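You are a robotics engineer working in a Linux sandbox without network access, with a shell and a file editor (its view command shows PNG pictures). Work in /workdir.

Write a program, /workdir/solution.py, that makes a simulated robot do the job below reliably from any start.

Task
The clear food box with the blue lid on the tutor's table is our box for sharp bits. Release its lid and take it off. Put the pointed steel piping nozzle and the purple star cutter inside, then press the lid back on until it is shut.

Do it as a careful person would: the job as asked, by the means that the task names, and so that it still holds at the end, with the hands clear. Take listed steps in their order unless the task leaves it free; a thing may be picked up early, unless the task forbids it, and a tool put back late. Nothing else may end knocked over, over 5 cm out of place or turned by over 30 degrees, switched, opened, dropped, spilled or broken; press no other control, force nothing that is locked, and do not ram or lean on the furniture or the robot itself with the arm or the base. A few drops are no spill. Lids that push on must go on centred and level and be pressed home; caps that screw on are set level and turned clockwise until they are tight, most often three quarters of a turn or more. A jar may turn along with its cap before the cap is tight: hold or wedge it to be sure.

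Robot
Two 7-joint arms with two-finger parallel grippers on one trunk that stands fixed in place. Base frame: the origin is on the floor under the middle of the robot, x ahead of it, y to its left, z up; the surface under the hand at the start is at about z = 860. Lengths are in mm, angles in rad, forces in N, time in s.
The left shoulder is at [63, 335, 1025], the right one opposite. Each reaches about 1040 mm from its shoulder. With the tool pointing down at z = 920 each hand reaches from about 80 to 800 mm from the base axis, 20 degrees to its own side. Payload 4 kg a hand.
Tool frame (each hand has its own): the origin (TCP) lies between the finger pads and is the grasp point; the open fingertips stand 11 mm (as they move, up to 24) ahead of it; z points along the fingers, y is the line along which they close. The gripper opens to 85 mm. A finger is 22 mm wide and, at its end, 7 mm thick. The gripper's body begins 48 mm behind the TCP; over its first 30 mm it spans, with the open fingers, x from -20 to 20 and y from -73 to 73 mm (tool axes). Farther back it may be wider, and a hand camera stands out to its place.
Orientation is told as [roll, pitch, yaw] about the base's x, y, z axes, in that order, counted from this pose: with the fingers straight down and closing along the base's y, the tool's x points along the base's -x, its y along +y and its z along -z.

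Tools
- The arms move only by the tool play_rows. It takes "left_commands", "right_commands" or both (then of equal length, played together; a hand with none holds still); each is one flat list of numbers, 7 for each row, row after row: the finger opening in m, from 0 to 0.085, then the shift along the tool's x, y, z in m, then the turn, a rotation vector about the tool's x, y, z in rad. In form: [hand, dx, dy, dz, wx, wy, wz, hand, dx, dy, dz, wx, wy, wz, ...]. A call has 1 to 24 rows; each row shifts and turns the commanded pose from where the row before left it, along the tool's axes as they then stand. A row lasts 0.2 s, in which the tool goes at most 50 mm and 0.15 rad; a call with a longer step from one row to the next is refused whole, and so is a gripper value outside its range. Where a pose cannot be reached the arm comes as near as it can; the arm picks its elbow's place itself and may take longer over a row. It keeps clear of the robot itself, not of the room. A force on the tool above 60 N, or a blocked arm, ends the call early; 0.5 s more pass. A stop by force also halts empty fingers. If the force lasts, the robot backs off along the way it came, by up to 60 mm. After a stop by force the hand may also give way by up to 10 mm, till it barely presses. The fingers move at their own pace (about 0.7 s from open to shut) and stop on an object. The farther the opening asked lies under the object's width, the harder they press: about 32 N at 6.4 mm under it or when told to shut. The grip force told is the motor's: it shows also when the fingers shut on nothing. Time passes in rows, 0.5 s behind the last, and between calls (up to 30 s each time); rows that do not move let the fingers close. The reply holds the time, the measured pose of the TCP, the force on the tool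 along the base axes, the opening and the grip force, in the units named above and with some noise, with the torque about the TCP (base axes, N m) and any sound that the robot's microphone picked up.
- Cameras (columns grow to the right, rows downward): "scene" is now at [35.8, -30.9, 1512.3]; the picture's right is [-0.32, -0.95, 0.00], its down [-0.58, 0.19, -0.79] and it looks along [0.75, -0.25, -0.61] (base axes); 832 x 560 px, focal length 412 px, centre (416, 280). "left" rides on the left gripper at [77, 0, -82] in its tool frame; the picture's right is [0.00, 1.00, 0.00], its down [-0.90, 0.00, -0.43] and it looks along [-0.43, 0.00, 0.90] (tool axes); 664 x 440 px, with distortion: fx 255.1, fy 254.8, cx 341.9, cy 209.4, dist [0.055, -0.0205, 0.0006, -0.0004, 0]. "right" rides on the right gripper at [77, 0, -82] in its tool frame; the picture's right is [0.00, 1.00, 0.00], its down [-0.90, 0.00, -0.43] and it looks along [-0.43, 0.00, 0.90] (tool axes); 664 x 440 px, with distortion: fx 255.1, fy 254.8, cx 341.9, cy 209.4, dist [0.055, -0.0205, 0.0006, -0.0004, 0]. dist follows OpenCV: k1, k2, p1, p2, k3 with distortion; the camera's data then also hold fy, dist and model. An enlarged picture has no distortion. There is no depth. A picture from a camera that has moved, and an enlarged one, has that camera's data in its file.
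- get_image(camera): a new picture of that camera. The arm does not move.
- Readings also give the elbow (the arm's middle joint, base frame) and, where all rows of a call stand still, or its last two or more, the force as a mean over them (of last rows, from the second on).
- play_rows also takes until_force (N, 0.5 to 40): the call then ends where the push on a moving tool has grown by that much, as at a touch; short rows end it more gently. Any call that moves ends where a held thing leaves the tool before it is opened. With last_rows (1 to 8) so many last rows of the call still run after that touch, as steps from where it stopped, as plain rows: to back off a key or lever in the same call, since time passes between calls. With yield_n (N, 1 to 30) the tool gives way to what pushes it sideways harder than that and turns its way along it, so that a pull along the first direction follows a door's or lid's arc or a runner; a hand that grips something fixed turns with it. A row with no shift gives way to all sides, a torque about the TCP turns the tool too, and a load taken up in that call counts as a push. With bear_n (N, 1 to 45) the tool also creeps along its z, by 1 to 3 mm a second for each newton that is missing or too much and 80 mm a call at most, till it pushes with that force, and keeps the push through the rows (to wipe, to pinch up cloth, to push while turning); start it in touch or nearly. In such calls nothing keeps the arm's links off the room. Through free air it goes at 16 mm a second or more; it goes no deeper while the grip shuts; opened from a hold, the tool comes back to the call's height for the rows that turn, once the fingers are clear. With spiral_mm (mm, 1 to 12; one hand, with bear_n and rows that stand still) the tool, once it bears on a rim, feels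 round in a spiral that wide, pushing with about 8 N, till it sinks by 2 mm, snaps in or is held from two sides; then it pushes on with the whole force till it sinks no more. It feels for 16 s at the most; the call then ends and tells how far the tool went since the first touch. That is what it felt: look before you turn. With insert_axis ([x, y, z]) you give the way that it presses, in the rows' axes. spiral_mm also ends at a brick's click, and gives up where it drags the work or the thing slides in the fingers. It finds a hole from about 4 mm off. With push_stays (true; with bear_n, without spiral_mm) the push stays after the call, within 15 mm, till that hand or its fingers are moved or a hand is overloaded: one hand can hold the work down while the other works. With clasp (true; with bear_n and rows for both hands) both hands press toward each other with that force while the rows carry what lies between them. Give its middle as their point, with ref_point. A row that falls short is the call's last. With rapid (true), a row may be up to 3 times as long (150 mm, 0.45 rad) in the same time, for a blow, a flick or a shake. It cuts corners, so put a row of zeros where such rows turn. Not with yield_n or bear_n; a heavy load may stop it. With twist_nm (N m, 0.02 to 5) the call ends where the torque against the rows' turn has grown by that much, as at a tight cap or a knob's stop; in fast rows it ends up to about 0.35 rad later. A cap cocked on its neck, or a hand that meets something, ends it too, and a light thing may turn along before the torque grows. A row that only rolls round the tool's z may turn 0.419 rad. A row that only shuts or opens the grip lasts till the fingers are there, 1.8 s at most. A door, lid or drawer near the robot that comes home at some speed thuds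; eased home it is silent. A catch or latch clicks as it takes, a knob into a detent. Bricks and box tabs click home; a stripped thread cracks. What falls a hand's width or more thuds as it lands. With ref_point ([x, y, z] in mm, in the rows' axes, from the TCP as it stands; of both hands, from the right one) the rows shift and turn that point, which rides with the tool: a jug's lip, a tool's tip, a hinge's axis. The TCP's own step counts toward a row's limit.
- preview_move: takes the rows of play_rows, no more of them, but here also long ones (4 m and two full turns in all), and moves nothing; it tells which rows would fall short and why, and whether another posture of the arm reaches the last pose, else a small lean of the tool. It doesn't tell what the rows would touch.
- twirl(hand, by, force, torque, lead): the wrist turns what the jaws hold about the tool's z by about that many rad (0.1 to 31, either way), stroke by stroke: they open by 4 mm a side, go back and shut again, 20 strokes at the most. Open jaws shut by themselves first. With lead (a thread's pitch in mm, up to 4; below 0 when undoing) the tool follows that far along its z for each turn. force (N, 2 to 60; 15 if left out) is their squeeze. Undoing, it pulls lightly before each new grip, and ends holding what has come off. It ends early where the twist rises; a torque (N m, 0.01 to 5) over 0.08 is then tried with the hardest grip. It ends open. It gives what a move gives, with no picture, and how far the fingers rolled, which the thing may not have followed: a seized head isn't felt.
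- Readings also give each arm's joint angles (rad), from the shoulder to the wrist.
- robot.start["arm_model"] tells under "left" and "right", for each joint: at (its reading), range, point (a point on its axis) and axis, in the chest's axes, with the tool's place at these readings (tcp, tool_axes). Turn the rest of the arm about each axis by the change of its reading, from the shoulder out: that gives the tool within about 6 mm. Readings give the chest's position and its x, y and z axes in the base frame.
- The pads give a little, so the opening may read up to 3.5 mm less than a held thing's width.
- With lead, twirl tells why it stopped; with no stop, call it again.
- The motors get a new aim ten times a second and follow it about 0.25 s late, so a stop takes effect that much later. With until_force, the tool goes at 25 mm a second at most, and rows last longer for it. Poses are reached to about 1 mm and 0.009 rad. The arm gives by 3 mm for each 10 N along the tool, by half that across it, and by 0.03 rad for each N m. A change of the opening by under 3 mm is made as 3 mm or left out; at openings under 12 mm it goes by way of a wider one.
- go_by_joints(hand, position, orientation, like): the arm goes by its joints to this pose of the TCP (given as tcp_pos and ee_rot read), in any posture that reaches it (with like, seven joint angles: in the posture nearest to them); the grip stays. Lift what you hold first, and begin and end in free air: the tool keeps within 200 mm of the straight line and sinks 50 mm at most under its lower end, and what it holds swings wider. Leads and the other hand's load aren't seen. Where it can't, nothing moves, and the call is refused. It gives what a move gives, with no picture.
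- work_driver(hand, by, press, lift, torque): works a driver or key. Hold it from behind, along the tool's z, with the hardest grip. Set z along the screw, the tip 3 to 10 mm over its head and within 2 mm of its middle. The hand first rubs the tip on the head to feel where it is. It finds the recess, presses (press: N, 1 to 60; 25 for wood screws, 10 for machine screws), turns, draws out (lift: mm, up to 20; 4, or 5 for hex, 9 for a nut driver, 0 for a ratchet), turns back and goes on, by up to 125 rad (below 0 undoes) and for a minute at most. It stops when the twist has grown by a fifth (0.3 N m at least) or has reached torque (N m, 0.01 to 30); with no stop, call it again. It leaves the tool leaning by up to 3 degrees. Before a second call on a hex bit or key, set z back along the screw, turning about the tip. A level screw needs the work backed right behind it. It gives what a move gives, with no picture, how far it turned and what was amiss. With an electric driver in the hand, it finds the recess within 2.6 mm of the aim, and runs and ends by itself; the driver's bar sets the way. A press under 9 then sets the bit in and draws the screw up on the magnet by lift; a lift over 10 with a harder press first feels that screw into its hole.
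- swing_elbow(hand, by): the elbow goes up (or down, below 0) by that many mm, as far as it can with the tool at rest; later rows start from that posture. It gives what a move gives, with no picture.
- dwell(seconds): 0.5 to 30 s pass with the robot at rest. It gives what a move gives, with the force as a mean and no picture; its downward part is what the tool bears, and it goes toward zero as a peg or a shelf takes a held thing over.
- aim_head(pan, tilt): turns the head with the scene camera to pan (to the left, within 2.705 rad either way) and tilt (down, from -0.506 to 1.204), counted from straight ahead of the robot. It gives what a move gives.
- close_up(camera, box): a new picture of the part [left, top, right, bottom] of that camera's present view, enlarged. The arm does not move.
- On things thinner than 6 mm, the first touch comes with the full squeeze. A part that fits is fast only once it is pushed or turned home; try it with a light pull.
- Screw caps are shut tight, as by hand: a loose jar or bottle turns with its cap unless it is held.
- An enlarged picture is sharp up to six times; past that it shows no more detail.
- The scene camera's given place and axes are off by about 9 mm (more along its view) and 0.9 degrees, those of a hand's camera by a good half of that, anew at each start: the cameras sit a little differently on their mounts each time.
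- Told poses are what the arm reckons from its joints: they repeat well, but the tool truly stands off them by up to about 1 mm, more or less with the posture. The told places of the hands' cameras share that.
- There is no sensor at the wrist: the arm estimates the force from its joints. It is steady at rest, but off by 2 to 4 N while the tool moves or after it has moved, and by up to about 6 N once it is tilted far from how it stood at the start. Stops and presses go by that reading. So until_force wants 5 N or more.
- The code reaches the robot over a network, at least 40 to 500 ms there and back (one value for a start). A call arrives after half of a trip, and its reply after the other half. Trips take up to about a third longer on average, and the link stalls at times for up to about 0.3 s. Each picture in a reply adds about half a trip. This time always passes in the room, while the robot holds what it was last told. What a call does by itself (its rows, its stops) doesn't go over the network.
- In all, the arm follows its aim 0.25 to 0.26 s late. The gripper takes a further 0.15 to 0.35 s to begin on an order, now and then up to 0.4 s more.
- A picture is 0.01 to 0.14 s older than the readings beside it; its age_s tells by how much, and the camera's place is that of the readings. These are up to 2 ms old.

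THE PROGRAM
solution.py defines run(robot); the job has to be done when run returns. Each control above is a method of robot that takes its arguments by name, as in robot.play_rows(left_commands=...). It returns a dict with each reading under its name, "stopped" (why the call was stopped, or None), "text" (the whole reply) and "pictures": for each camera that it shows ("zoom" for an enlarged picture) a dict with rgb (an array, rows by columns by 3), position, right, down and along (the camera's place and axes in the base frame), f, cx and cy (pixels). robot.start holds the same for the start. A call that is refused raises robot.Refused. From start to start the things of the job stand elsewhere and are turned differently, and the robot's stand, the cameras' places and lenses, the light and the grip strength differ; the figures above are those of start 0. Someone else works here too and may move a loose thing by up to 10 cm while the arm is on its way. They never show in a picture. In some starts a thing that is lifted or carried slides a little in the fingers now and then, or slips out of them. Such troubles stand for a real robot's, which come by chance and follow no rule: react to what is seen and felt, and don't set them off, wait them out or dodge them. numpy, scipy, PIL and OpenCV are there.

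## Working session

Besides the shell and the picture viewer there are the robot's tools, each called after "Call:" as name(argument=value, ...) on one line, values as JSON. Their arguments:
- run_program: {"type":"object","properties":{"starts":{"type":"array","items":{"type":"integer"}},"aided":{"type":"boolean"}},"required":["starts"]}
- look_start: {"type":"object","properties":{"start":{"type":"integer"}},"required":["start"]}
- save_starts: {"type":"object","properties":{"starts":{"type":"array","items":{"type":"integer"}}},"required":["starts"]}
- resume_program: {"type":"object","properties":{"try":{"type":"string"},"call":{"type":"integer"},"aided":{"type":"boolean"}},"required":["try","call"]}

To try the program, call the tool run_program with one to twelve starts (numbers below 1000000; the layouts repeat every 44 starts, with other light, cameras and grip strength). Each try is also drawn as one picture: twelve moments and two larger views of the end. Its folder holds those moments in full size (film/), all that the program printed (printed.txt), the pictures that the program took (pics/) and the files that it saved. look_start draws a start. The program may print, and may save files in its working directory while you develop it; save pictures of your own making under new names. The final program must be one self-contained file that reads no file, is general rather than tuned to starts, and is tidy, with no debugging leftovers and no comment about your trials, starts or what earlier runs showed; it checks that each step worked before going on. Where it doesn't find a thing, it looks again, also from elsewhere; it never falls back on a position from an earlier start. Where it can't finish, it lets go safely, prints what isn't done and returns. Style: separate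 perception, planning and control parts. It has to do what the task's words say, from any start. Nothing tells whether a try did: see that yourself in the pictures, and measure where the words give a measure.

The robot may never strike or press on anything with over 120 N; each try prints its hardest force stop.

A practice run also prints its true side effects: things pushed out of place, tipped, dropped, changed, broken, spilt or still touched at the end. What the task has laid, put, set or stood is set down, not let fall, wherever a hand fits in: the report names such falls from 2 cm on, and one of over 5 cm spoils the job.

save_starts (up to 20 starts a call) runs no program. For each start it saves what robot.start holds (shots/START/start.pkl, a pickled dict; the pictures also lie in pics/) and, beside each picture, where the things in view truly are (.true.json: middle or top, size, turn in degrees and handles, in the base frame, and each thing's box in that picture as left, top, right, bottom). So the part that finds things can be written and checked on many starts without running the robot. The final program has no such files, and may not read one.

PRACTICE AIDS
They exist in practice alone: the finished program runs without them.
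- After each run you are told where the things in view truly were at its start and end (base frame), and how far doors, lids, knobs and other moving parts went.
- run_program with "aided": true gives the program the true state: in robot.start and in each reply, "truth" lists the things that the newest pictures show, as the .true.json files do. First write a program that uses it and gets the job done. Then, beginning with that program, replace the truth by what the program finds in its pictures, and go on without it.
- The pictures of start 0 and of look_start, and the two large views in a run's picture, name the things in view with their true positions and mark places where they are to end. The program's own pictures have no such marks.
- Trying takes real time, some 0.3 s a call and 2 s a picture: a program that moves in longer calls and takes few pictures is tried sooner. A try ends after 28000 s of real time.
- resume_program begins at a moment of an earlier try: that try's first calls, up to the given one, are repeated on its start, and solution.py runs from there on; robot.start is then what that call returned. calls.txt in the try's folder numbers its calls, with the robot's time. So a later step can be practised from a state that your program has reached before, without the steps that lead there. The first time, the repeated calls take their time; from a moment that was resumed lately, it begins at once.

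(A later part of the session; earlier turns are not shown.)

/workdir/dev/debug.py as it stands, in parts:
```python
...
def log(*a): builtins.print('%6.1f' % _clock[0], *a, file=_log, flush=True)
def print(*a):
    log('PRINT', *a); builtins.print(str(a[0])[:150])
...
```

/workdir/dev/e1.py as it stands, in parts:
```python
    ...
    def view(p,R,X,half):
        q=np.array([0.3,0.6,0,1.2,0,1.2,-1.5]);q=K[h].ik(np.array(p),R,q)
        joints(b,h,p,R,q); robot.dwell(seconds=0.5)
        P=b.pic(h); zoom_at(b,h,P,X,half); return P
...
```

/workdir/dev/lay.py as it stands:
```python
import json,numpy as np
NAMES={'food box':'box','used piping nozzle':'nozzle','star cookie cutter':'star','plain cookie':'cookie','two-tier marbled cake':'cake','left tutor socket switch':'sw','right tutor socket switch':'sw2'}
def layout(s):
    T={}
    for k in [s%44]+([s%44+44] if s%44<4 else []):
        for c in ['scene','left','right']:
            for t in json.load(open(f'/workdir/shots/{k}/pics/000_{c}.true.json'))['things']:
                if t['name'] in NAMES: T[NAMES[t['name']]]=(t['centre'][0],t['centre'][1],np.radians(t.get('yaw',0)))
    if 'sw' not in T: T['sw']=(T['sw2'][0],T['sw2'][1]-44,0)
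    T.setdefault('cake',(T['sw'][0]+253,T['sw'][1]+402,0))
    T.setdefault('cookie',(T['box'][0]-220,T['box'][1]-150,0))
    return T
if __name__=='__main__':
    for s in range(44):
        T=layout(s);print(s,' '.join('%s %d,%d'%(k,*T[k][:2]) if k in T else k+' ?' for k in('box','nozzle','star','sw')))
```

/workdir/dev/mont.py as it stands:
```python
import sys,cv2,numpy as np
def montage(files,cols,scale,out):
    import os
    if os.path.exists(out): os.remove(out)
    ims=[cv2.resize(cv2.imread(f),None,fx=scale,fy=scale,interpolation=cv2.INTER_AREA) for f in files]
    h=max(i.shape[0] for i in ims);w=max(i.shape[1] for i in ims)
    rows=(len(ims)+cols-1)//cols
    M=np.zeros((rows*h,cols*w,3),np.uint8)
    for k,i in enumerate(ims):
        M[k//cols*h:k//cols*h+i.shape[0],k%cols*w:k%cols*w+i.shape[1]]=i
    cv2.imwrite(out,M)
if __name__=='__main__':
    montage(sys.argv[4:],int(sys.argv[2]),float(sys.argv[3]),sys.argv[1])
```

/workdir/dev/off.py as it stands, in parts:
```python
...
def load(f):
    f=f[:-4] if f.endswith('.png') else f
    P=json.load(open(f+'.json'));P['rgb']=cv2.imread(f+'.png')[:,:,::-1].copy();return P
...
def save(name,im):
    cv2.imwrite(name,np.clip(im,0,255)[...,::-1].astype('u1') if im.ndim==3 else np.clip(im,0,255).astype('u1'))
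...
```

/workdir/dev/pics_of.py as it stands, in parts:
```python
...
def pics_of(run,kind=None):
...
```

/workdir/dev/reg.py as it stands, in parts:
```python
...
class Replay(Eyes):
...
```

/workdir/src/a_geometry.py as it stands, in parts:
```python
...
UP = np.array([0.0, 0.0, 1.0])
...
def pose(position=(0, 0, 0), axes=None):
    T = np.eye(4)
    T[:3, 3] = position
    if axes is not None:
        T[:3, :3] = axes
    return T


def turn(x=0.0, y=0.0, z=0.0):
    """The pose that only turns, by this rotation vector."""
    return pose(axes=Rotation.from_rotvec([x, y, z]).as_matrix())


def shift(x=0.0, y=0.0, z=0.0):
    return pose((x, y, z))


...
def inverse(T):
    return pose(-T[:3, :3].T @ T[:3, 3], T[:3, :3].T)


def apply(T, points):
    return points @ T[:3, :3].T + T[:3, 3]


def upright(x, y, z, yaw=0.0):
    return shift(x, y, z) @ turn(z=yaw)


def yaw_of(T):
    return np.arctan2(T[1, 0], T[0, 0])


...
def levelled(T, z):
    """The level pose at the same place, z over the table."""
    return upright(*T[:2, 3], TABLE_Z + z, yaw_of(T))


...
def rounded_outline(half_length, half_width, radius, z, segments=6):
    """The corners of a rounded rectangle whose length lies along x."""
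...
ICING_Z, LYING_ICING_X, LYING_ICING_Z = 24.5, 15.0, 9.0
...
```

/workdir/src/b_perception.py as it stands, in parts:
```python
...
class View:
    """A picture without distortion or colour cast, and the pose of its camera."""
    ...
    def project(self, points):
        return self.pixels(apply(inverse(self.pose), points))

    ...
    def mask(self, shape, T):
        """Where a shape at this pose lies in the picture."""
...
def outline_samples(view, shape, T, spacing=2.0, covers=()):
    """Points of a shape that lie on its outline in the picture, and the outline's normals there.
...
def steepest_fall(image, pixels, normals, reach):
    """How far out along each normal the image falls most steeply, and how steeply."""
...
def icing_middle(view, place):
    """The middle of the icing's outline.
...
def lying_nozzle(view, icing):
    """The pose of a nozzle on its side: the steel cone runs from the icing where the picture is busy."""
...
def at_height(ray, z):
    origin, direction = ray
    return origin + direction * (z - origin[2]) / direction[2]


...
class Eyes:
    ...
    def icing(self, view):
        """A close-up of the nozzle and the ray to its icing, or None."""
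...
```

```bash
cd /workdir; ls dev; ls runs/080_start4005/pics | sed -n '1,200p' | grep zoom | grep png | tr '\n' ' '; cat dev/off.py 2>/dev/null | head -40; sed -n '118,126p;133,137p;147,150p;154,157p;160,163p;167,173p' runs/080_start4005/calls.txt | tr '\n' ';'
```

```text
base.py
chaos.py
debug.py
e1.py
e2.py
icing_set.py
inhand.py
jobsim.py
lay.py
list.py
meas.py
mont.py
off.py
pics_of.py
plansim.py
reg.py
regshow.py
rigsum.py
seatchaos.py
seatmc.py
seatrig.py
seats.py
shoves.py
state.py
sub.py
009_zoom.png 015_zoom.png 019_zoom.png 031_zoom.png 035_zoom.png 044_zoom.png 048_zoom.png 049_zoom.png 050_zoom.png 054_zoom.png 057_zoom.png 068_zoom.png 102_zoom.png 103_zoom.png 104_zoom.png 105_zoom.png 106_zoom.png 107_zoom.png 113_zoom.png 116_zoom.png 126_zoom.png 127_zoom.png 128_zoom.png 129_zoom.png 130_zoom.png 131_zoom.png 137_zoom.png 141_zoom.png 145_zoom.png 150_zoom.png 151_zoom.png 152_zoom.png 153_zoom.png 154_zoom.png 155_zoom.png 161_zoom.png 167_zoom.png 168_zoom.png 169_zoom.png 170_zoom.png 171_zoom.png 172_zoom.png 177_zoom.png 184_zoom.png 191_zoom.png 199_zoom.png 202_zoom.png 209_zoom.png 210_zoom.png 211_zoom.png 212_zoom.png 213_zoom.png 214_zoom.png 220_zoom.png 226_zoom.png 232_zoom.png 238_zoom.png 243_zoom.png 244_zoom.png import sys,json,glob,pickle,time
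sys.path.insert(0,'/workdir/dev')
for _f in sorted(glob.glob('/workdir/src/[a-z]_*.py')): exec(compile(open(_f).read(),_f,'exec'))
from lay import layout
np.set_printoptions(suppress=True,precision=2,linewidth=170)
def load(f):
    f=f[:-4] if f.endswith('.png') else f
    P=json.load(open(f+'.json'));P['rgb']=cv2.imread(f+'.png')[:,:,::-1].copy();return P
def true_scene(s):
    T=layout(s);u=lambda n,z=0: upright(T[n][0],T[n][1],860+z,T[n][2])
    return Scene(table=upright(T['sw'][0]+253,T['sw'][1]+17,860),box=u('box'),lid=u('box',51),nozzle=u('nozzle'),star=u('star'),cookie=u('cookie'),cake=u('cake'))
def start_of(f): return int(f.split('_start')[1].split('/')[0].split('_')[0])
def save(name,im):
    cv2.imwrite(name,np.clip(im,0,255)[...,::-1].astype('u1') if im.ndim==3 else np.clip(im,0,255).astype('u1'))
def overlay(s,shape,scale=1):
    im=np.clip(s.view.rgb,0,255).astype('u1');im=cv2.resize(im,None,fx=scale,fy=scale)
    pts,_=outline_samples(s.view,shape,s.pose,2.0,LID_FLAPS if shape is LID_SHAPE else ())
    for p in s.view.project(apply(s.pose,pts)): cv2.circle(im,tuple(((p+.5)*scale).round().astype(int)),1,(255,0,0),-1)
    for p in s.pixels: cv2.circle(im,tuple(((p+.5)*scale).round().astype(int)),1,(0,255,0),-1)
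    return im
def mount(*v): return nudge(np.array(v)/[1,1,1,1000,1000,1000])
118 198.4 s close_up;119 200.9 s play_rows;120 201.1 s get_image;121 201.4 s close_up;122 203.8 s play_rows;123 207.3 s go_by_joints;124 210.2 s go_by_joints;125 210.4 s get_image;126 211.1 s close_up;133 243.6 s go_by_joints;134 246.3 s go_by_joints;135 246.5 s get_image;136 246.8 s close_up;137 248.6 s play_rows;147 287.1 s go_by_joints;148 291.0 s go_by_joints;149 291.1 s get_image;150 291.4 s close_up;154 314.6 s go_by_joints;155 314.8 s get_image;156 315.1 s close_up;157 316.1 s play_rows;160 339.6 s go_by_joints;161 339.7 s get_image;162 340.0 s close_up;163 341.1 s play_rows;167 359.6 s go_by_joints;168 359.7 s get_image;169 360.0 s close_up;170 362.2 s play_rows;171 362.4 s get_image;172 362.7 s close_up;173 364.9 s play_rows;
```

```bash
cd /workdir; cat dev/icing_set.py | head -50; cat > /tmp/n.py <<'EOF'
from off import *
import os
def records(run,kind='icing'):
    M=pickle.load(open(f'/workdir/runs/{run}/meta.pkl','rb')); kf=f'/workdir/runs/{run}/keys.pkl'
    if not os.path.exists(kf):
        pickle.dump({int(cv2.imread(f).astype(np.int64).sum()):f for f in glob.glob(f'/workdir/runs/{run}/pics/*.png')},open(kf,'wb'))
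    K=pickle.load(open(kf,'rb'))
    return [(m,K.get(m['key']),[K.get(k) for k in m['zoom_keys']]) for m in M if m['kind']==kind]
if __name__=='__main__':
    for m,f,z in records('080_start4005'): print(round(m['t']),m['camera'],f and f[-14:],[x and x[-13:] for x in z],m['scene']['tipped'])
EOF
./py /tmp/n.py
```

```text
from off import *
from pics_of import *
from reg import Replay
import multiprocessing as mp
def one(job):
    run,m,w,z=job
    tr=m['truth'].get('nozzle')
    if tr is None or abs(tr[3]-m['t'])>1.5 or np.allclose(m['mount'],np.eye(4)) or tr[0][2]>900: return None
    try:
        e=Replay(m,z); v=View(m['camera'],load(w),m['mount'],e.scene.table)
        r=e.icing(v)
    except Exception as ex: return None
    if r is None: return None
    near,ray=r
    pink = icing_colour(near) * off_cake(near, e.scene)
    scores = patch_scores(near, pink, e.scene.table, 22, (8,) * 3, [(-8, 0), (14, 24)], 2.0)
    place=peaks(scores,e.scene.table,2.0,0.3)[0]
    nr, around = (near.mask([cuboid([-half, half], [-half, half], [8, 36])], place) > 0 for half in (18, 30))
    ys,xs=np.nonzero(around); sl=(slice(ys.min(),ys.max()+1),slice(xs.min(),xs.max()+1))
    return dict(run=run,t=m['t'],cam=m['camera'],file=(z or [w])[0],truth=tr,rgb=near.rgb[sl].astype('u1'),red=near.red[sl].astype('f2'),blue=near.blue[sl].astype('f2'),near=nr[sl],around=around[sl],
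                off=np.array([xs.min(),ys.min()]),pose=near.pose,f=near.f,centre=near.centre,place=place,rough=near.project(place[:3,3]+ICING_Z*UP))
if __name__=='__main__':
    cv2.setNumThreads(1)
    runs=sorted(f[:-9] for f in glob.glob('runs/0[345]*/meta.pkl'))
    jobs=[]
    for r in runs:
        try: jobs+=[(r,m,w,z) for m,w,z in pics_of(r,'icing')]
        except Exception as ex: print(r,ex)
    print(len(jobs))
    with mp.Pool(2) as P: R=[r for r in P.map(one,jobs,8) if r]
    print(len(R)); pickle.dump(R,open('/tmp/icings.pkl','wb'))
71 scene /047_scene.png ['/049_zoom.png'] frozenset()
152 scene /101_scene.png ['/105_zoom.png', '/106_zoom.png'] frozenset()
165 left s/112_left.png ['/113_zoom.png'] frozenset()
168 left s/115_left.png ['/116_zoom.png'] frozenset()
180 scene /125_scene.png ['/129_zoom.png', '/130_zoom.png'] frozenset()
193 left s/136_left.png ['/137_zoom.png'] frozenset()
198 left s/140_left.png ['/141_zoom.png'] frozenset()
201 left s/144_left.png ['/145_zoom.png'] frozenset()
210 scene /149_scene.png ['/153_zoom.png', '/154_zoom.png'] frozenset({'nozzle'})
246 left s/160_left.png ['/161_zoom.png'] frozenset({'nozzle'})
254 scene /166_scene.png ['/170_zoom.png', '/171_zoom.png'] frozenset({'nozzle'})
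291 left s/176_left.png ['/177_zoom.png'] frozenset({'nozzle'})
315 left s/183_left.png ['/184_zoom.png'] frozenset({'nozzle'})
340 left s/190_left.png ['/191_zoom.png'] frozenset({'nozzle'})
360 left s/198_left.png ['/199_zoom.png'] frozenset({'nozzle'})
362 left s/201_left.png ['/202_zoom.png'] frozenset({'nozzle'})
377 scene /208_scene.png ['/212_zoom.png', '/213_zoom.png'] frozenset({'nozzle'})
412 left s/219_left.png ['/220_zoom.png'] frozenset({'nozzle'})
430 left s/225_left.png ['/226_zoom.png'] frozenset({'nozzle'})
455 left s/231_left.png ['/232_zoom.png'] frozenset({'nozzle'})
472 left s/237_left.png ['/238_zoom.png'] frozenset({'nozzle'})
479 scene /242_scene.png ['/246_zoom.png', '/247_zoom.png'] frozenset({'nozzle'})
516 left s/253_left.png ['/254_zoom.png'] frozenset({'nozzle'})
539 left s/260_left.png ['/261_zoom.png'] frozenset({'nozzle'})
576 left s/266_left.png ['/267_zoom.png'] frozenset({'nozzle'})
594 left s/272_left.png ['/273_zoom.png'] frozenset({'nozzle'})
597 left s/275_left.png ['/276_zoom.png'] frozenset({'nozzle'})
612 scene /282_scene.png ['/286_zoom.png', '/287_zoom.png'] frozenset({'nozzle'})
648 left s/293_left.png ['/294_zoom.png'] frozenset({'nozzle'})
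671 left s/299_left.png ['/300_zoom.png'] frozenset({'nozzle'})
706 left s/305_left.png ['/306_zoom.png'] frozenset({'nozzle'})
722 left s/310_left.png ['/311_zoom.png'] frozenset({'nozzle'})
728 scene /315_scene.png ['/319_zoom.png', '/320_zoom.png'] frozenset({'nozzle'})
762 left s/325_left.png ['/326_zoom.png'] frozenset({'nozzle'})
785 left s/332_left.png ['/333_zoom.png'] frozenset({'nozzle'})
822 left s/338_left.png ['/339_zoom.png'] frozenset({'nozzle'})
840 left s/344_left.png ['/345_zoom.png'] frozenset({'nozzle'})
843 left s/347_left.png ['/348_zoom.png'] frozenset({'nozzle'})
858 scene /353_scene.png ['/357_zoom.png', '/358_zoom.png'] frozenset({'nozzle'})
892 left s/363_left.png ['/364_zoom.png'] frozenset({'nozzle'})
915 left s/370_left.png ['/371_zoom.png'] frozenset({'nozzle'})
942 left s/376_left.png ['/377_zoom.png'] frozenset({'nozzle'})
959 left s/383_left.png ['/384_zoom.png'] frozenset({'nozzle'})
966 scene /388_scene.png ['/392_zoom.png', '/393_zoom.png'] frozenset({'nozzle'})
1002 left s/398_left.png ['/399_zoom.png'] frozenset({'nozzle'})
1024 left s/405_left.png ['/406_zoom.png'] frozenset({'nozzle'})
1051 left s/411_left.png ['/412_zoom.png'] frozenset({'nozzle'})
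1070 left s/418_left.png ['/419_zoom.png'] frozenset({'nozzle'})
1073 left s/421_left.png ['/422_zoom.png'] frozenset({'nozzle'})
1087 scene /428_scene.png ['/432_zoom.png', '/433_zoom.png'] frozenset({'nozzle'})
1122 left s/438_left.png ['/439_zoom.png'] frozenset({'nozzle'})
1145 left s/445_left.png ['/446_zoom.png'] frozenset({'nozzle'})
1182 left s/450_left.png ['/451_zoom.png'] frozenset({'nozzle'})
1198 left s/455_left.png ['/456_zoom.png'] frozenset({'nozzle'})
1205 scene /460_scene.png ['/464_zoom.png', '/465_zoom.png'] frozenset({'nozzle'})
1242 left s/470_left.png ['/471_zoom.png'] frozenset({'nozzle'})
1260 left s/475_left.png ['/476_zoom.png'] frozenset({'nozzle'})
1298 left s/482_left.png ['/483_zoom.png'] frozenset({'nozzle'})
1316 left s/488_left.png ['/489_zoom.png'] frozenset({'nozzle'})
1319 left s/491_left.png ['/492_zoom.png'] frozenset({'nozzle'})
1333 scene /497_scene.png ['/501_zoom.png', '/502_zoom.png'] frozenset({'nozzle'})
1368 left s/507_left.png ['/508_zoom.png'] frozenset({'nozzle'})
```

```bash
cd /workdir; P=runs/080_start4005/pics; ./py dev/mont.py /tmp/m.png 3 0.7 $P/116_zoom.png $P/141_zoom.png $P/145_zoom.png $P/161_zoom.png $P/177_zoom.png $P/184_zoom.png $P/191_zoom.png $P/199_zoom.png $P/202_zoom.png
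```

```text
(no output)
```

View /tmp/m.png

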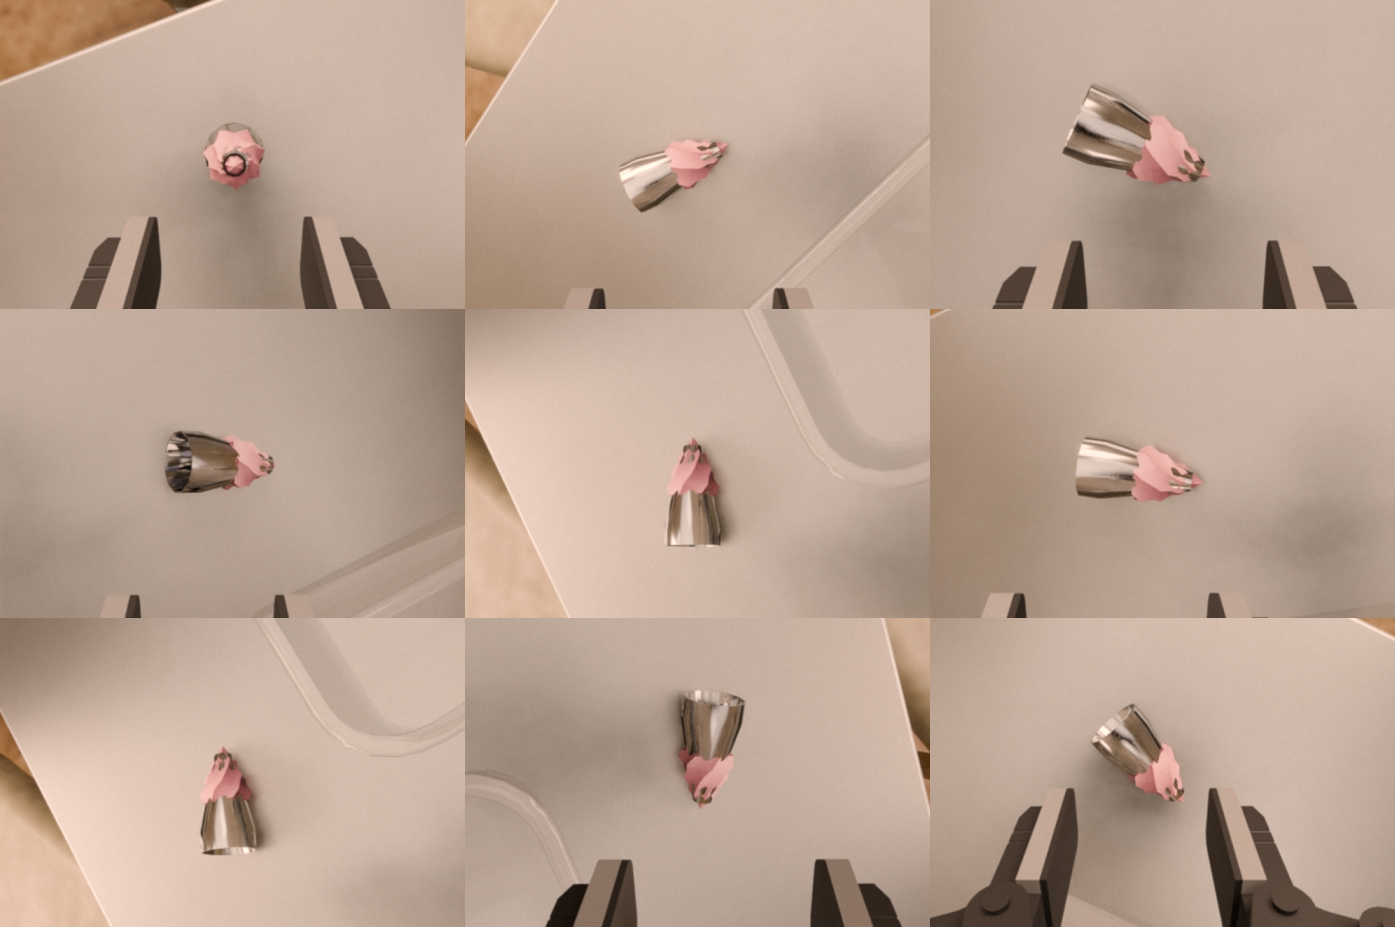

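```bash
cd /workdir; cat dev/pics_of.py; cat > /tmp/n2.py <<'EOF'
from off import *
from pics_of import *
from scipy.optimize import minimize
R=[(m,w,z) for m,w,z in pics_of('runs/080_start4005','icing') if m['camera']=='left' and 190<m['t']<480]
V=[View('left',load(z[0]),m['mount'],m['scene']['table']) for m,w,z in R]
def blob(v):
    L=np.log(cv2.GaussianBlur(v.rgb,(0,0),1)+15); bg=np.log(cv2.medianBlur(v.rgb.astype('u1'),255).astype('f4')+15)
    d=np.abs(L-bg).max(-1); b=cv2.morphologyEx((d>0.16).astype('u1'),cv2.MORPH_CLOSE,np.ones((15,15)))
    n,lab=cv2.connectedComponents(b); p=v.project(np.array([780,80,867.])).astype(int)
    c=cv2.findContours((lab==lab[p[1],p[0]]).astype('u1'),cv2.RETR_EXTERNAL,cv2.CHAIN_APPROX_SIMPLE)[0]
    return cv2.drawContours(np.zeros(d.shape,'f4'),c,-1,1.0,cv2.FILLED)
B=[blob(v) for v in V]
a=np.linspace(0,2*np.pi,16,endpoint=False)
ring=lambda s,r: np.column_stack([s+0*a,r*np.cos(a),r*np.sin(a)])
def model(p):
    x,y,z,yaw,pitch,r0,r1,r2,r3,r4,L=p
    return [np.vstack([ring(0,r0),ring(9,r1),ring(20,r2)]),np.vstack([ring(20,r3),ring(34,r4),ring(L,.5)])],upright(x,y,860+z,yaw/20)@turn(y=pitch/20)
def cost(p):
    S,T=model(p); return sum(np.abs(v.mask(S,T)-b).sum()/b.sum() for v,b in zip(V,B))/len(V)
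p=np.array([789,101,11,-2.0*20,.2*20,12,11,8.5,9.5,5,43.])
for k in range(2):
    r=minimize(cost,p,method='Powell',options=dict(xtol=.02,ftol=1e-3,maxfev=1500)); p=r.x; print(r.fun,p,np.degrees(p[3:5]/20))
S,T=model(p); ims=[]
for v,b in zip(V,B):
    im=v.rgb.astype('u1').copy()
    for m,c in ((b,(0,255,0)),(v.mask(S,T),(0,0,255))): cv2.drawContours(im,cv2.findContours(m.astype('u1'),cv2.RETR_EXTERNAL,cv2.CHAIN_APPROX_NONE)[0],-1,c,1)
    c=v.project(np.array([783,86,867.])).astype(int); ims.append(np.pad(im,((130,130),(130,130),(0,0)))[c[1]:c[1]+260,c[0]:c[0]+260])
    ray=v.ray(icing_middle(v,upright(780,80,850))); print(apply(inverse(levelled(T,0)),at_height(ray,866.)))
save('/tmp/m.png',np.vstack([np.hstack(ims[i:i+4]) for i in (0,4,8)]))
EOF
time ./py /tmp/n2.py
```

```text
"""pics_of(run, kind): (meta, wide picture file, [zoom files after it])"""
import glob,json,pickle,numpy as np
def pics_of(run,kind=None):
    fs=sorted(glob.glob(run+'/pics/*.json'),key=lambda f:int(f.split('/')[-1].split('_')[0])); fs=[f for f in fs if '.true' not in f]
    J=[json.load(open(f)) for f in fs]; k=0; last=None; calls=open(run+'/calls.txt').read()
    M=pickle.load(open(run+'/meta.pkl','rb'))
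    if M and 'key' in M[0]:
        import cv2,os
        if not os.path.exists(run+'/keys.pkl'): pickle.dump({int(cv2.imread(f[:-5]+'.png').astype(np.int64).sum()):f[:-5]+'.png' for f in fs},open(run+'/keys.pkl','wb'))
        K=pickle.load(open(run+'/keys.pkl','rb'))
    for m in M:
        if 'key' in m:
            if kind in (None,m['kind']) and m['key'] in K: yield m,K[m['key']],[K[z] for z in m['zoom_keys'] if z in K]
            continue
        for i in range(k,len(fs)):
            if m['camera'] in fs[i].split('/')[-1] and np.abs(np.array(J[i]['position'])-m['told'][:3,3]).max()<0.02 and np.abs(np.array(J[i]['along'])-m['told'][:3,2]).max()<1e-3:
                k=i;break
        else: continue
        z=[]
        for f in fs[k+1:]:
            if 'zoom' not in f: break
            z.append(f[:-5]+'.png')
        if kind in (None,m['kind']): yield m,fs[k][:-5]+'.png',z
0.18096653 [789.49 105.83   8.37 -39.13   3.07  13.3   12.9   10.16  10.79   8.12  45.49] [-112.11    8.8 ]
0.18090285 [789.49 105.83   8.37 -39.13   3.08  13.3   12.89  10.15  10.78   8.11  45.49] [-112.11    8.81]
[27.75  0.98  6.  ]
[28.09  1.12  6.  ]
[28.36  1.08  6.  ]
[28.39  1.4   6.  ]
[28.79  1.28  6.  ]
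[28.32  1.37  6.  ]
[28.76  1.63  6.  ]
[29.01  0.38  6.  ]
[28.31  0.62  6.  ]
[28.47  1.4   6.  ]
[28.34  1.28  6.  ]
[28.63  1.56  6.  ]
[28.29  1.44  6.  ]
real	0m5.837s
user	0m5.562s
sys	0m0.120s
```

View /tmp/m.png

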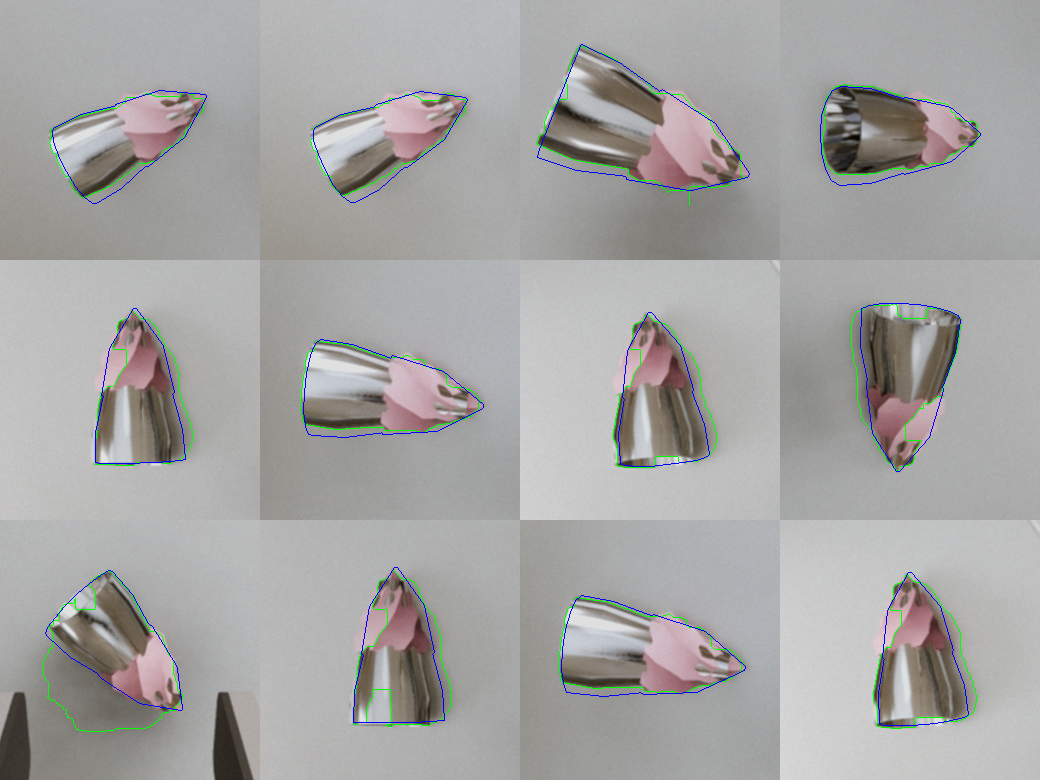

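```bash
cd /workdir; cat dev/reg.py | head -30; cat > dev/lying_set.py <<'EOF'
from off import *
from pics_of import *
from reg import Replay
import multiprocessing as mp
def one(job):
    run,m,w,z=job
    try:
        e=Replay(m,z); v=View(m['camera'],load(w),m['mount'],e.scene.table); r=e.icing(v)
    except Exception as ex: return None
    if r is None: return None
    near,ray=r
    near.rgb=near.rgb.astype('f2'); near.red=near.red.astype('f2'); near.blue=near.blue.astype('f2')
    return dict(run=run,t=m['t'],cam=m['camera'],truth=m['truth'].get('nozzle'),view=vars(near),ray=ray,scene=m['scene'])
if __name__=='__main__':
    cv2.setNumThreads(1); jobs=[]
    for f in sorted(glob.glob('runs/0[3-9]*/meta.pkl')):
        r=f[:-9]
        try:
            M=pickle.load(open(f,'rb'))
            if not any(m['kind']=='icing' and 'nozzle' in m['scene'].get('tipped',()) for m in M): continue
            J=[(r,m,w,z) for m,w,z in pics_of(r,'icing') if 'nozzle' in m['scene'].get('tipped',())]
            jobs+=J[:14]
        except Exception as ex: print(r,ex)
    print(len(jobs))
    with mp.Pool(2) as P: R=[r for r in P.map(one,jobs,8) if r]
    print(len(R)); pickle.dump(R,open('/tmp/lying.pkl','wb'))
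EOF
time ./py dev/lying_set.py
```

```text
"""reg.py kind out.pkl [glob...]: replay the recorded looks with the present perception"""
from off import *
from pics_of import *
import multiprocessing as mp
class Replay(Eyes):
    def __init__(s,m,zooms):
        s.scene=Scene(**m['scene']); s.mounts={m['camera']:m['mount']}; s.zooms=[View(m['camera'],load(z),m['mount'],s.scene.table) for z in zooms]
    def enlarge(s,view,T,half_sizes):
        px=view.project(apply(T,cuboid(*[(-h,h) for h in half_sizes]))); low,high=px.min(0),px.max(0)
        half=view.size*np.clip(((high-low)/view.size).max()/2,1/12,1/2)
        if half[0]>0.4*view.size[0]: return view
        mag=view.size[0]/2/half[0]
        ok=[z for z in s.zooms if z.shows(T[:3,3]) and np.abs(z.project(T[:3,3])/z.size-0.5).max()<0.42 and 0.6<z.f/view.f/mag<1.6]
        return min(ok,key=lambda z:abs(np.log(z.f/view.f/mag))+np.abs(z.project(T[:3,3])/z.size-0.5).max(),default=view)
def one(job):
    run,m,w,z=job; e=Replay(m,z); v=View(m['camera'],load(w),m['mount'],e.scene.table); k=m['kind']
    name={'icing':'nozzle'}.get(k,k); tr=m['truth'].get(name); out=dict(run=run,t=round(m['t']),cam=m['camera'],w=w,z=z,truth=tr,err=None,cal=not np.allclose(m['mount'],np.eye(4)))
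    args=m['args']
    if k=='lid' and (m['camera']=='scene' or not out['cal']): args=(args[0],ANYHOW)
    r=getattr(e,k)(v,*args)
    tol=10 if k=='lid' and m['camera']=='scene' else 1.5
    if r is None or tr is None or abs(tr[3]-m['t'])>tol: out['found']=r is not None; out['truth']=tr if tr and abs(tr[3]-m['t'])<=tol else None; return out
    out['found']=True; c=np.array(tr[0])
    if k=='lid':
        T=r.pose; out['support']=r.support; out['raw']=(r.pose[2,3],np.degrees(tilt_of(r.pose)))
        if tr[2]<1 and min(abs(c[2]-919),abs(c[2]-878))<1.1: T=on_level(r,round(c[2]-868))
        p=apply(T,np.array([0,0,8.]))
    elif k=='box': p=r[:3,3]+[0,0,30]
    elif k=='star': p=r[0][:3,3]; p[2]=c[2]; out['tipped']=r[1]
    else: p=at_height(r[1],c[2]+3.5); p[2]=c[2]
70
70
real	0m9.783s
user	0m14.827s
sys	0m1.125s
```

```bash
cd /workdir; cat > /tmp/n3.py <<'EOF'
from off import *
R=pickle.load(open('/tmp/lying.pkl','rb'))
def view_of(r):
    v=View.__new__(View); v.__dict__.update(r['view']); v.rgb=v.rgb.astype('f4'); v.red=v.red.astype('f4'); v.blue=v.blue.astype('f4'); return v
def ring(x,r): return apply(shift(x)@turn(y=np.pi/2),rounded_outline(r,r,r,0,3))
LIE=shift(-13,0,11.5)@turn(y=0.22)
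CONE=[apply(LIE,np.vstack([ring(0,12),ring(9,11.3),ring(20,8.8)]))]
TIP=[apply(LIE,np.vstack([ring(21,9.5),ring(40,3)]))]
def new(view,icing,z=6):
    grey=cv2.GaussianBlur(np.log(view.rgb.mean(-1)+15),(0,0),1.0)
    scale=view.f/np.linalg.norm(view.pose[:3,3]-icing)
    poses=[upright(*(icing-z*UP),yaw)@shift(x=-LYING_ICING_X) for yaw in np.radians(np.arange(0,360,3))]
    def score(T):
        points,normals=outline_samples(view,CONE,T,1.5,TIP)
        pixels=view.project(apply(T,points))
        steps=[steepest_fall(side*grey,pixels,normals,max(1.0,1.0*scale))[1] for side in (1,-1)]
        return np.tanh(np.maximum(*steps)/0.06).mean()
    S=np.array([score(T) for T in poses]); return poses[S.argmax()],S
ims=[]
for i,r in enumerate(R):
    v=view_of(r); sc=r['scene']; floor=864 if 'nozzle' in sc['boxed'] else 860
    old=lying_nozzle(v,at_height(r['ray'],floor+9)); t=time.time(); T,S=new(v,at_height(r['ray'],floor+6)); t=time.time()-t
    far=np.abs((np.arange(120)-S.argmax()+60)%120-60)>12
    print(i,r['run'][5:],round(r['t']),r['cam'],'old %.0f new %.0f'%(np.degrees(yaw_of(old)),np.degrees(yaw_of(T))),T[:2,3],'%.2f %.2f'%(S.max(),S[far].max()),r['truth'] and r['truth'][:3],'%.2fs'%t)
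    im=np.clip(v.rgb,0,255).astype('u1').copy()
    cv2.drawContours(im,cv2.findContours(v.mask(CONE+TIP,T).astype('u1'),cv2.RETR_EXTERNAL,cv2.CHAIN_APPROX_NONE)[0],-1,(0,0,255),1)
    c=v.project(T[:3,3]+[0,0,8]).astype(int); h=int(36*v.f/np.linalg.norm(v.pose[:3,3]-T[:3,3]))
    im=cv2.resize(np.pad(im,((h,h),(h,h),(0,0)))[c[1]:c[1]+2*h,c[0]:c[0]+2*h],(150,150),interpolation=cv2.INTER_AREA); cv2.putText(im,str(i),(2,14),0,.5,(255,255,0),1); ims.append(im)
save('/tmp/m.png',np.vstack([np.hstack(ims[i:i+10]) for i in range(0,70,10)]))
EOF
./py /tmp/n3.py
```

```text
Traceback (most recent call last):
  File "/tmp/n3.py", line 21, in <module>
    v=view_of(r); sc=r['scene']; floor=864 if 'nozzle' in sc['boxed'] else 860
                                                          ~~^^^^^^^^^
KeyError: 'boxed'
```

View /tmp/m.png

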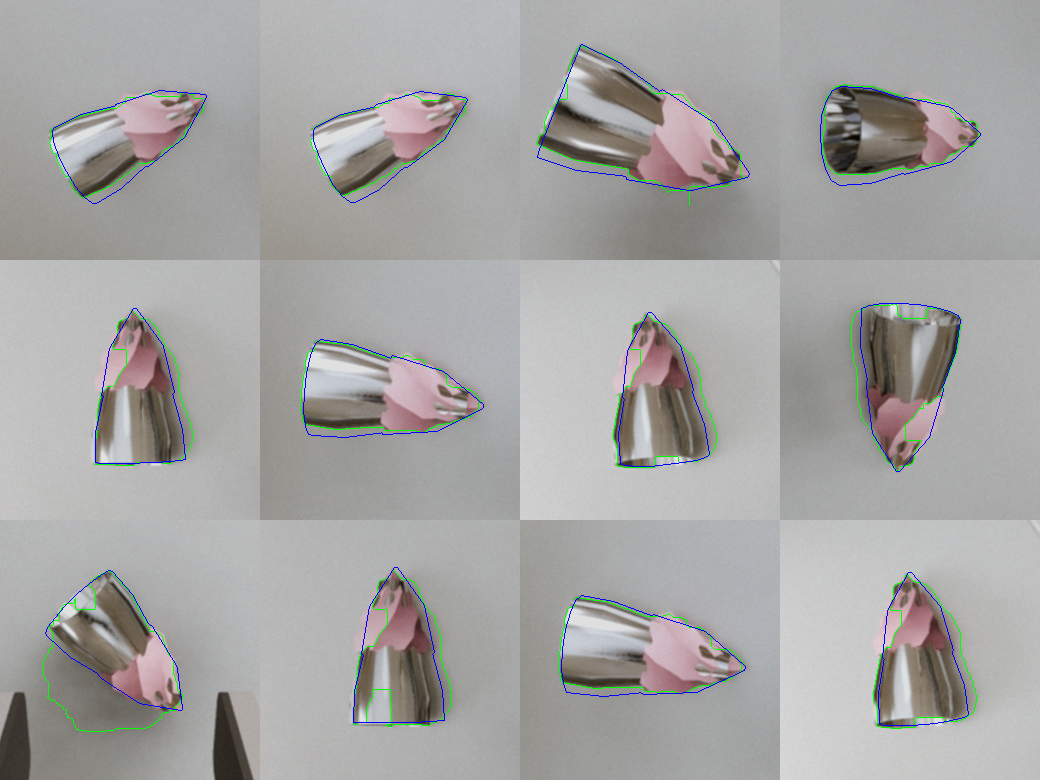

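```bash
cd /workdir; sed -i "s/in sc\['boxed'\]/in sc.get('boxed',())/" /tmp/n3.py; ./py /tmp/n3.py
```

```text
0 031_start11 217 left old 69 new -30 [730.21 298.96] 0.26 0.22 ([745.0, 285.0, 881.0], -177.0, 0) 0.06s
1 031_start11 223 scene old 37 new 21 [762.45 286.64] 0.86 0.27 ([745.0, 285.0, 881.0], -177.0, 0) 0.06s
2 031_start11 245 left old 122 new 30 [724.75 282.89] 0.27 0.24 ([745.0, 285.0, 881.0], -177.0, 0) 0.06s
3 031_start11 251 left old 63 new -36 [732.14 300.6 ] 0.26 0.22 ([745.0, 285.0, 881.0], -177.0, 0) 0.06s
4 031_start11 260 left old 108 new 108 [743.64 285.06] 0.47 0.26 ([745.0, 285.0, 881.0], -177.0, 0) 0.06s
5 031_start11 265 left old -131 new -24 [725.42 288.42] 0.27 0.22 ([745.0, 285.0, 881.0], -177.0, 0) 0.06s
6 031_start11 274 scene old 37 new 18 [762.18 287.37] 0.86 0.26 ([745.0, 285.0, 881.0], -177.0, 0) 0.06s
7 031_start11 295 left old 128 new 30 [724.74 282.77] 0.27 0.23 ([745.0, 285.0, 881.0], -177.0, 0) 0.06s
8 031_start11 301 left old 64 new -36 [732.14 300.49] 0.27 0.22 ([745.0, 285.0, 881.0], -177.0, 0) 0.06s
9 031_start11 308 scene old 37 new 18 [762.23 287.33] 0.86 0.26 ([745.0, 285.0, 881.0], -177.0, 0) 0.07s
10 031_start11 329 left old 130 new 30 [724.7  282.76] 0.26 0.23 ([745.0, 285.0, 881.0], -177.0, 0) 0.06s
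11 031_start11 335 scene old 37 new 18 [762.22 287.33] 0.86 0.26 ([745.0, 285.0, 881.0], -177.0, 0) 0.06s
12 031_start11 357 left old 122 new 30 [724.8 283. ] 0.28 0.24 ([745.0, 285.0, 881.0], -177.0, 0) 0.06s
13 031_start11 363 left old 63 new -36 [731.71 300.3 ] 0.27 0.21 ([745.0, 285.0, 881.0], -177.0, 0) 0.06s
14 041_start101 262 left old 87 new 93 [528.56 136.49] 0.88 0.33 ([528.0, 143.0, 867.0], 6.0, 100) 0.06s
15 041_start101 266 left old 95 new 102 [528.54 137.22] 0.83 0.44 ([528.0, 143.0, 867.0], 6.0, 100) 0.06s
16 041_start101 296 left old -174 new -159 [722.19  20.55] 0.86 0.50 ([718.0, 18.0, 871.0], 106.0, 100) 0.06s
17 041_start102 211 left old 36 new 39 [583.92  63.01] 0.90 0.37 ([588.0, 67.0, 867.0], -75.0, 100) 0.06s
18 041_start102 220 left old 44 new 36 [583.15  63.4 ] 0.95 0.37 ([588.0, 67.0, 867.0], -75.0, 100) 0.06s
19 041_start102 222 left old 37 new 36 [583.15  63.39] 0.91 0.51 ([588.0, 67.0, 867.0], -75.0, 100) 0.06s
20 041_start102 249 left old 159 new 159 [694.01  68.35] 0.93 0.43 ([688.0, 71.0, 871.0], 47.0, 100) 0.06s
21 041_start104 206 scene old 73 new 48 [718.55  33.25] 0.98 0.66 ([724.0, 36.0, 867.0], -42.0, 100) 0.07s
22 041_start104 206 scene old 73 new 48 [718.57  33.25] 0.98 0.66 ([724.0, 36.0, 867.0], -42.0, 100) 0.07s
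23 041_start104 206 scene old 73 new 48 [718.74  33.36] 0.98 0.66 ([724.0, 36.0, 867.0], -42.0, 100) 0.07s
24 041_start104 206 scene old 73 new 48 [718.65  33.29] 0.98 0.66 ([724.0, 36.0, 867.0], -42.0, 100) 0.07s
25 041_start104 206 scene old 73 new 48 [718.88  33.44] 0.98 0.66 ([724.0, 36.0, 867.0], -42.0, 100) 0.07s
26 041_start104 206 scene old 73 new 48 [718.57  33.25] 0.98 0.66 ([724.0, 36.0, 867.0], -42.0, 100) 0.06s
27 041_start104 206 scene old 73 new 48 [718.42  33.18] 0.98 0.66 ([724.0, 36.0, 867.0], -42.0, 100) 0.06s
28 041_start104 206 scene old 73 new 48 [718.6   33.27] 0.98 0.66 ([724.0, 36.0, 867.0], -42.0, 100) 0.06s
29 041_start104 206 scene old 73 new 48 [718.74  33.36] 0.98 0.66 ([724.0, 36.0, 867.0], -42.0, 100) 0.07s
30 041_start104 206 scene old 73 new 48 [718.74  33.36] 0.98 0.66 ([724.0, 36.0, 867.0], -42.0, 100) 0.07s
31 041_start104 206 scene old 73 new 48 [718.62  33.29] 0.98 0.67 ([724.0, 36.0, 867.0], -42.0, 100) 0.08s
32 041_start89 240 scene old -7 new 0 [822.32  72.78] 0.61 0.41 ([840.0, 74.0, 867.0], 66.0, 100) 0.07s
33 041_start89 240 scene old -8 new 0 [822.2   72.68] 0.60 0.41 ([840.0, 74.0, 867.0], 66.0, 100) 0.07s
34 041_start89 240 scene old -7 new 0 [822.29  72.79] 0.61 0.41 ([840.0, 74.0, 867.0], 66.0, 100) 0.07s
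35 041_start89 240 scene old -7 new 0 [822.34  72.84] 0.63 0.41 ([840.0, 74.0, 867.0], 66.0, 100) 0.07s
36 041_start89 240 scene old -7 new 9 [822.22  70.36] 0.59 0.42 ([840.0, 74.0, 867.0], 66.0, 100) 0.06s
37 041_start89 240 scene old -8 new 0 [822.14  72.72] 0.60 0.41 ([840.0, 74.0, 867.0], 66.0, 100) 0.07s
38 041_start89 240 scene old -9 new 0 [821.89  72.62] 0.59 0.41 ([840.0, 74.0, 867.0], 66.0, 100) 0.07s
39 041_start89 240 scene old -9 new 0 [822.29  72.83] 0.62 0.41 ([840.0, 74.0, 867.0], 66.0, 100) 0.07s
40 041_start89 240 scene old -7 new 0 [822.27  72.79] 0.60 0.41 ([840.0, 74.0, 867.0], 66.0, 100) 0.07s
41 041_start89 240 scene old -8 new 0 [822.08  72.67] 0.59 0.41 ([840.0, 74.0, 867.0], 66.0, 100) 0.07s
42 041_start96 221 scene old -133 new -147 [450.7   38.53] 0.95 0.50 ([445.0, 36.0, 867.0], -52.0, 100) 0.08s
43 041_start96 234 left old -135 new -144 [450.28  41.31] 0.94 0.41 ([445.0, 36.0, 867.0], -52.0, 100) 0.07s
44 041_start96 237 left old -132 new -144 [449.97  41.3 ] 0.87 0.49 ([445.0, 36.0, 867.0], -52.0, 100) 0.06s
45 041_start96 264 left old -169 new -168 [688.94 169.26] 0.96 0.44 ([684.0, 167.0, 871.0], -75.0, 100) 0.06s
46 045_start103 387 left old -61 new -66 [569.28 178.85] 0.87 0.33 ([572.0, 172.0, 867.0], -159.0, 100) 0.06s
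47 045_start103 401 left old -61 new -66 [569.26 178.42] 0.87 0.42 ([572.0, 172.0, 867.0], -159.0, 100) 0.06s
48 045_start103 405 left old -58 new -60 [570.99 175.64] 0.75 0.33 ([572.0, 172.0, 867.0], -159.0, 100) 0.06s
49 045_start103 436 left old -169 new -165 [652.73 -73.19] 0.97 0.36 ([642.0, -76.0, 871.0], 101.0, 100) 0.06s
50 045_start104 223 right old -15 new -27 [704.71  26.3 ] 0.93 0.35 ([712.0, 22.0, 867.0], 84.0, 100) 0.06s
51 045_start104 226 right old -21 new -27 [703.86  26.94] 0.91 0.39 ([712.0, 22.0, 867.0], 84.0, 100) 0.06s
52 045_start104 252 right old -1 new -6 [781.28 -50.12] 0.69 0.31 ([790.0, -52.0, 871.0], 105.0, 100) 0.06s
53 068_start2005 284 left old -24 new -18 [726.69  43.3 ] 0.98 0.40 ([734.0, 41.0, 867.0], -87.0, 100) 0.06s
54 068_start2005 287 left old -14 new -18 [727.52  42.75] 0.79 0.39 ([734.0, 41.0, 867.0], -87.0, 100) 0.06s
55 068_start2005 314 left old -84 new -87 [624.95 -79.55] 0.91 0.38 ([627.0, -87.0, 871.0], -157.0, 100) 0.06s
56 080_start4005 210 scene old -92 new -102 [788.68  94.99] 0.81 0.60 None 0.07s
57 080_start4005 246 left old -105 new -114 [786.2  92.7] 0.96 0.35 None 0.06s
58 080_start4005 254 scene old -92 new -102 [788.73  94.96] 0.81 0.60 None 0.06s
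59 080_start4005 291 left old -125 new -111 [785.21  92.67] 0.95 0.41 None 0.06s
60 080_start4005 315 left old -98 new -111 [785.48  93.08] 0.89 0.32 None 0.06s
61 080_start4005 340 left old -136 new -111 [785.56  92.57] 0.90 0.41 None 0.06s
62 080_start4005 360 left old -132 new -114 [785.01  92.49] 0.84 0.38 None 0.06s
63 080_start4005 362 left old 82 new -111 [784.74  93.38] 0.81 0.40 None 0.06s
64 080_start4005 377 scene old -91 new -102 [788.65  94.95] 0.82 0.61 None 0.06s
65 080_start4005 412 left old -124 new -111 [785.44  92.93] 0.94 0.41 None 0.06s
66 080_start4005 430 left old -98 new -111 [785.44  93.06] 0.89 0.33 None 0.06s
67 080_start4005 455 left old -136 new -111 [785.56  92.72] 0.90 0.42 None 0.06s
68 080_start4005 472 left old -103 new -111 [785.55  93.08] 0.85 0.33 None 0.06s
69 080_start4005 479 scene old -93 new -108 [788.55  92.94] 0.71 0.60 None 0.07s
```

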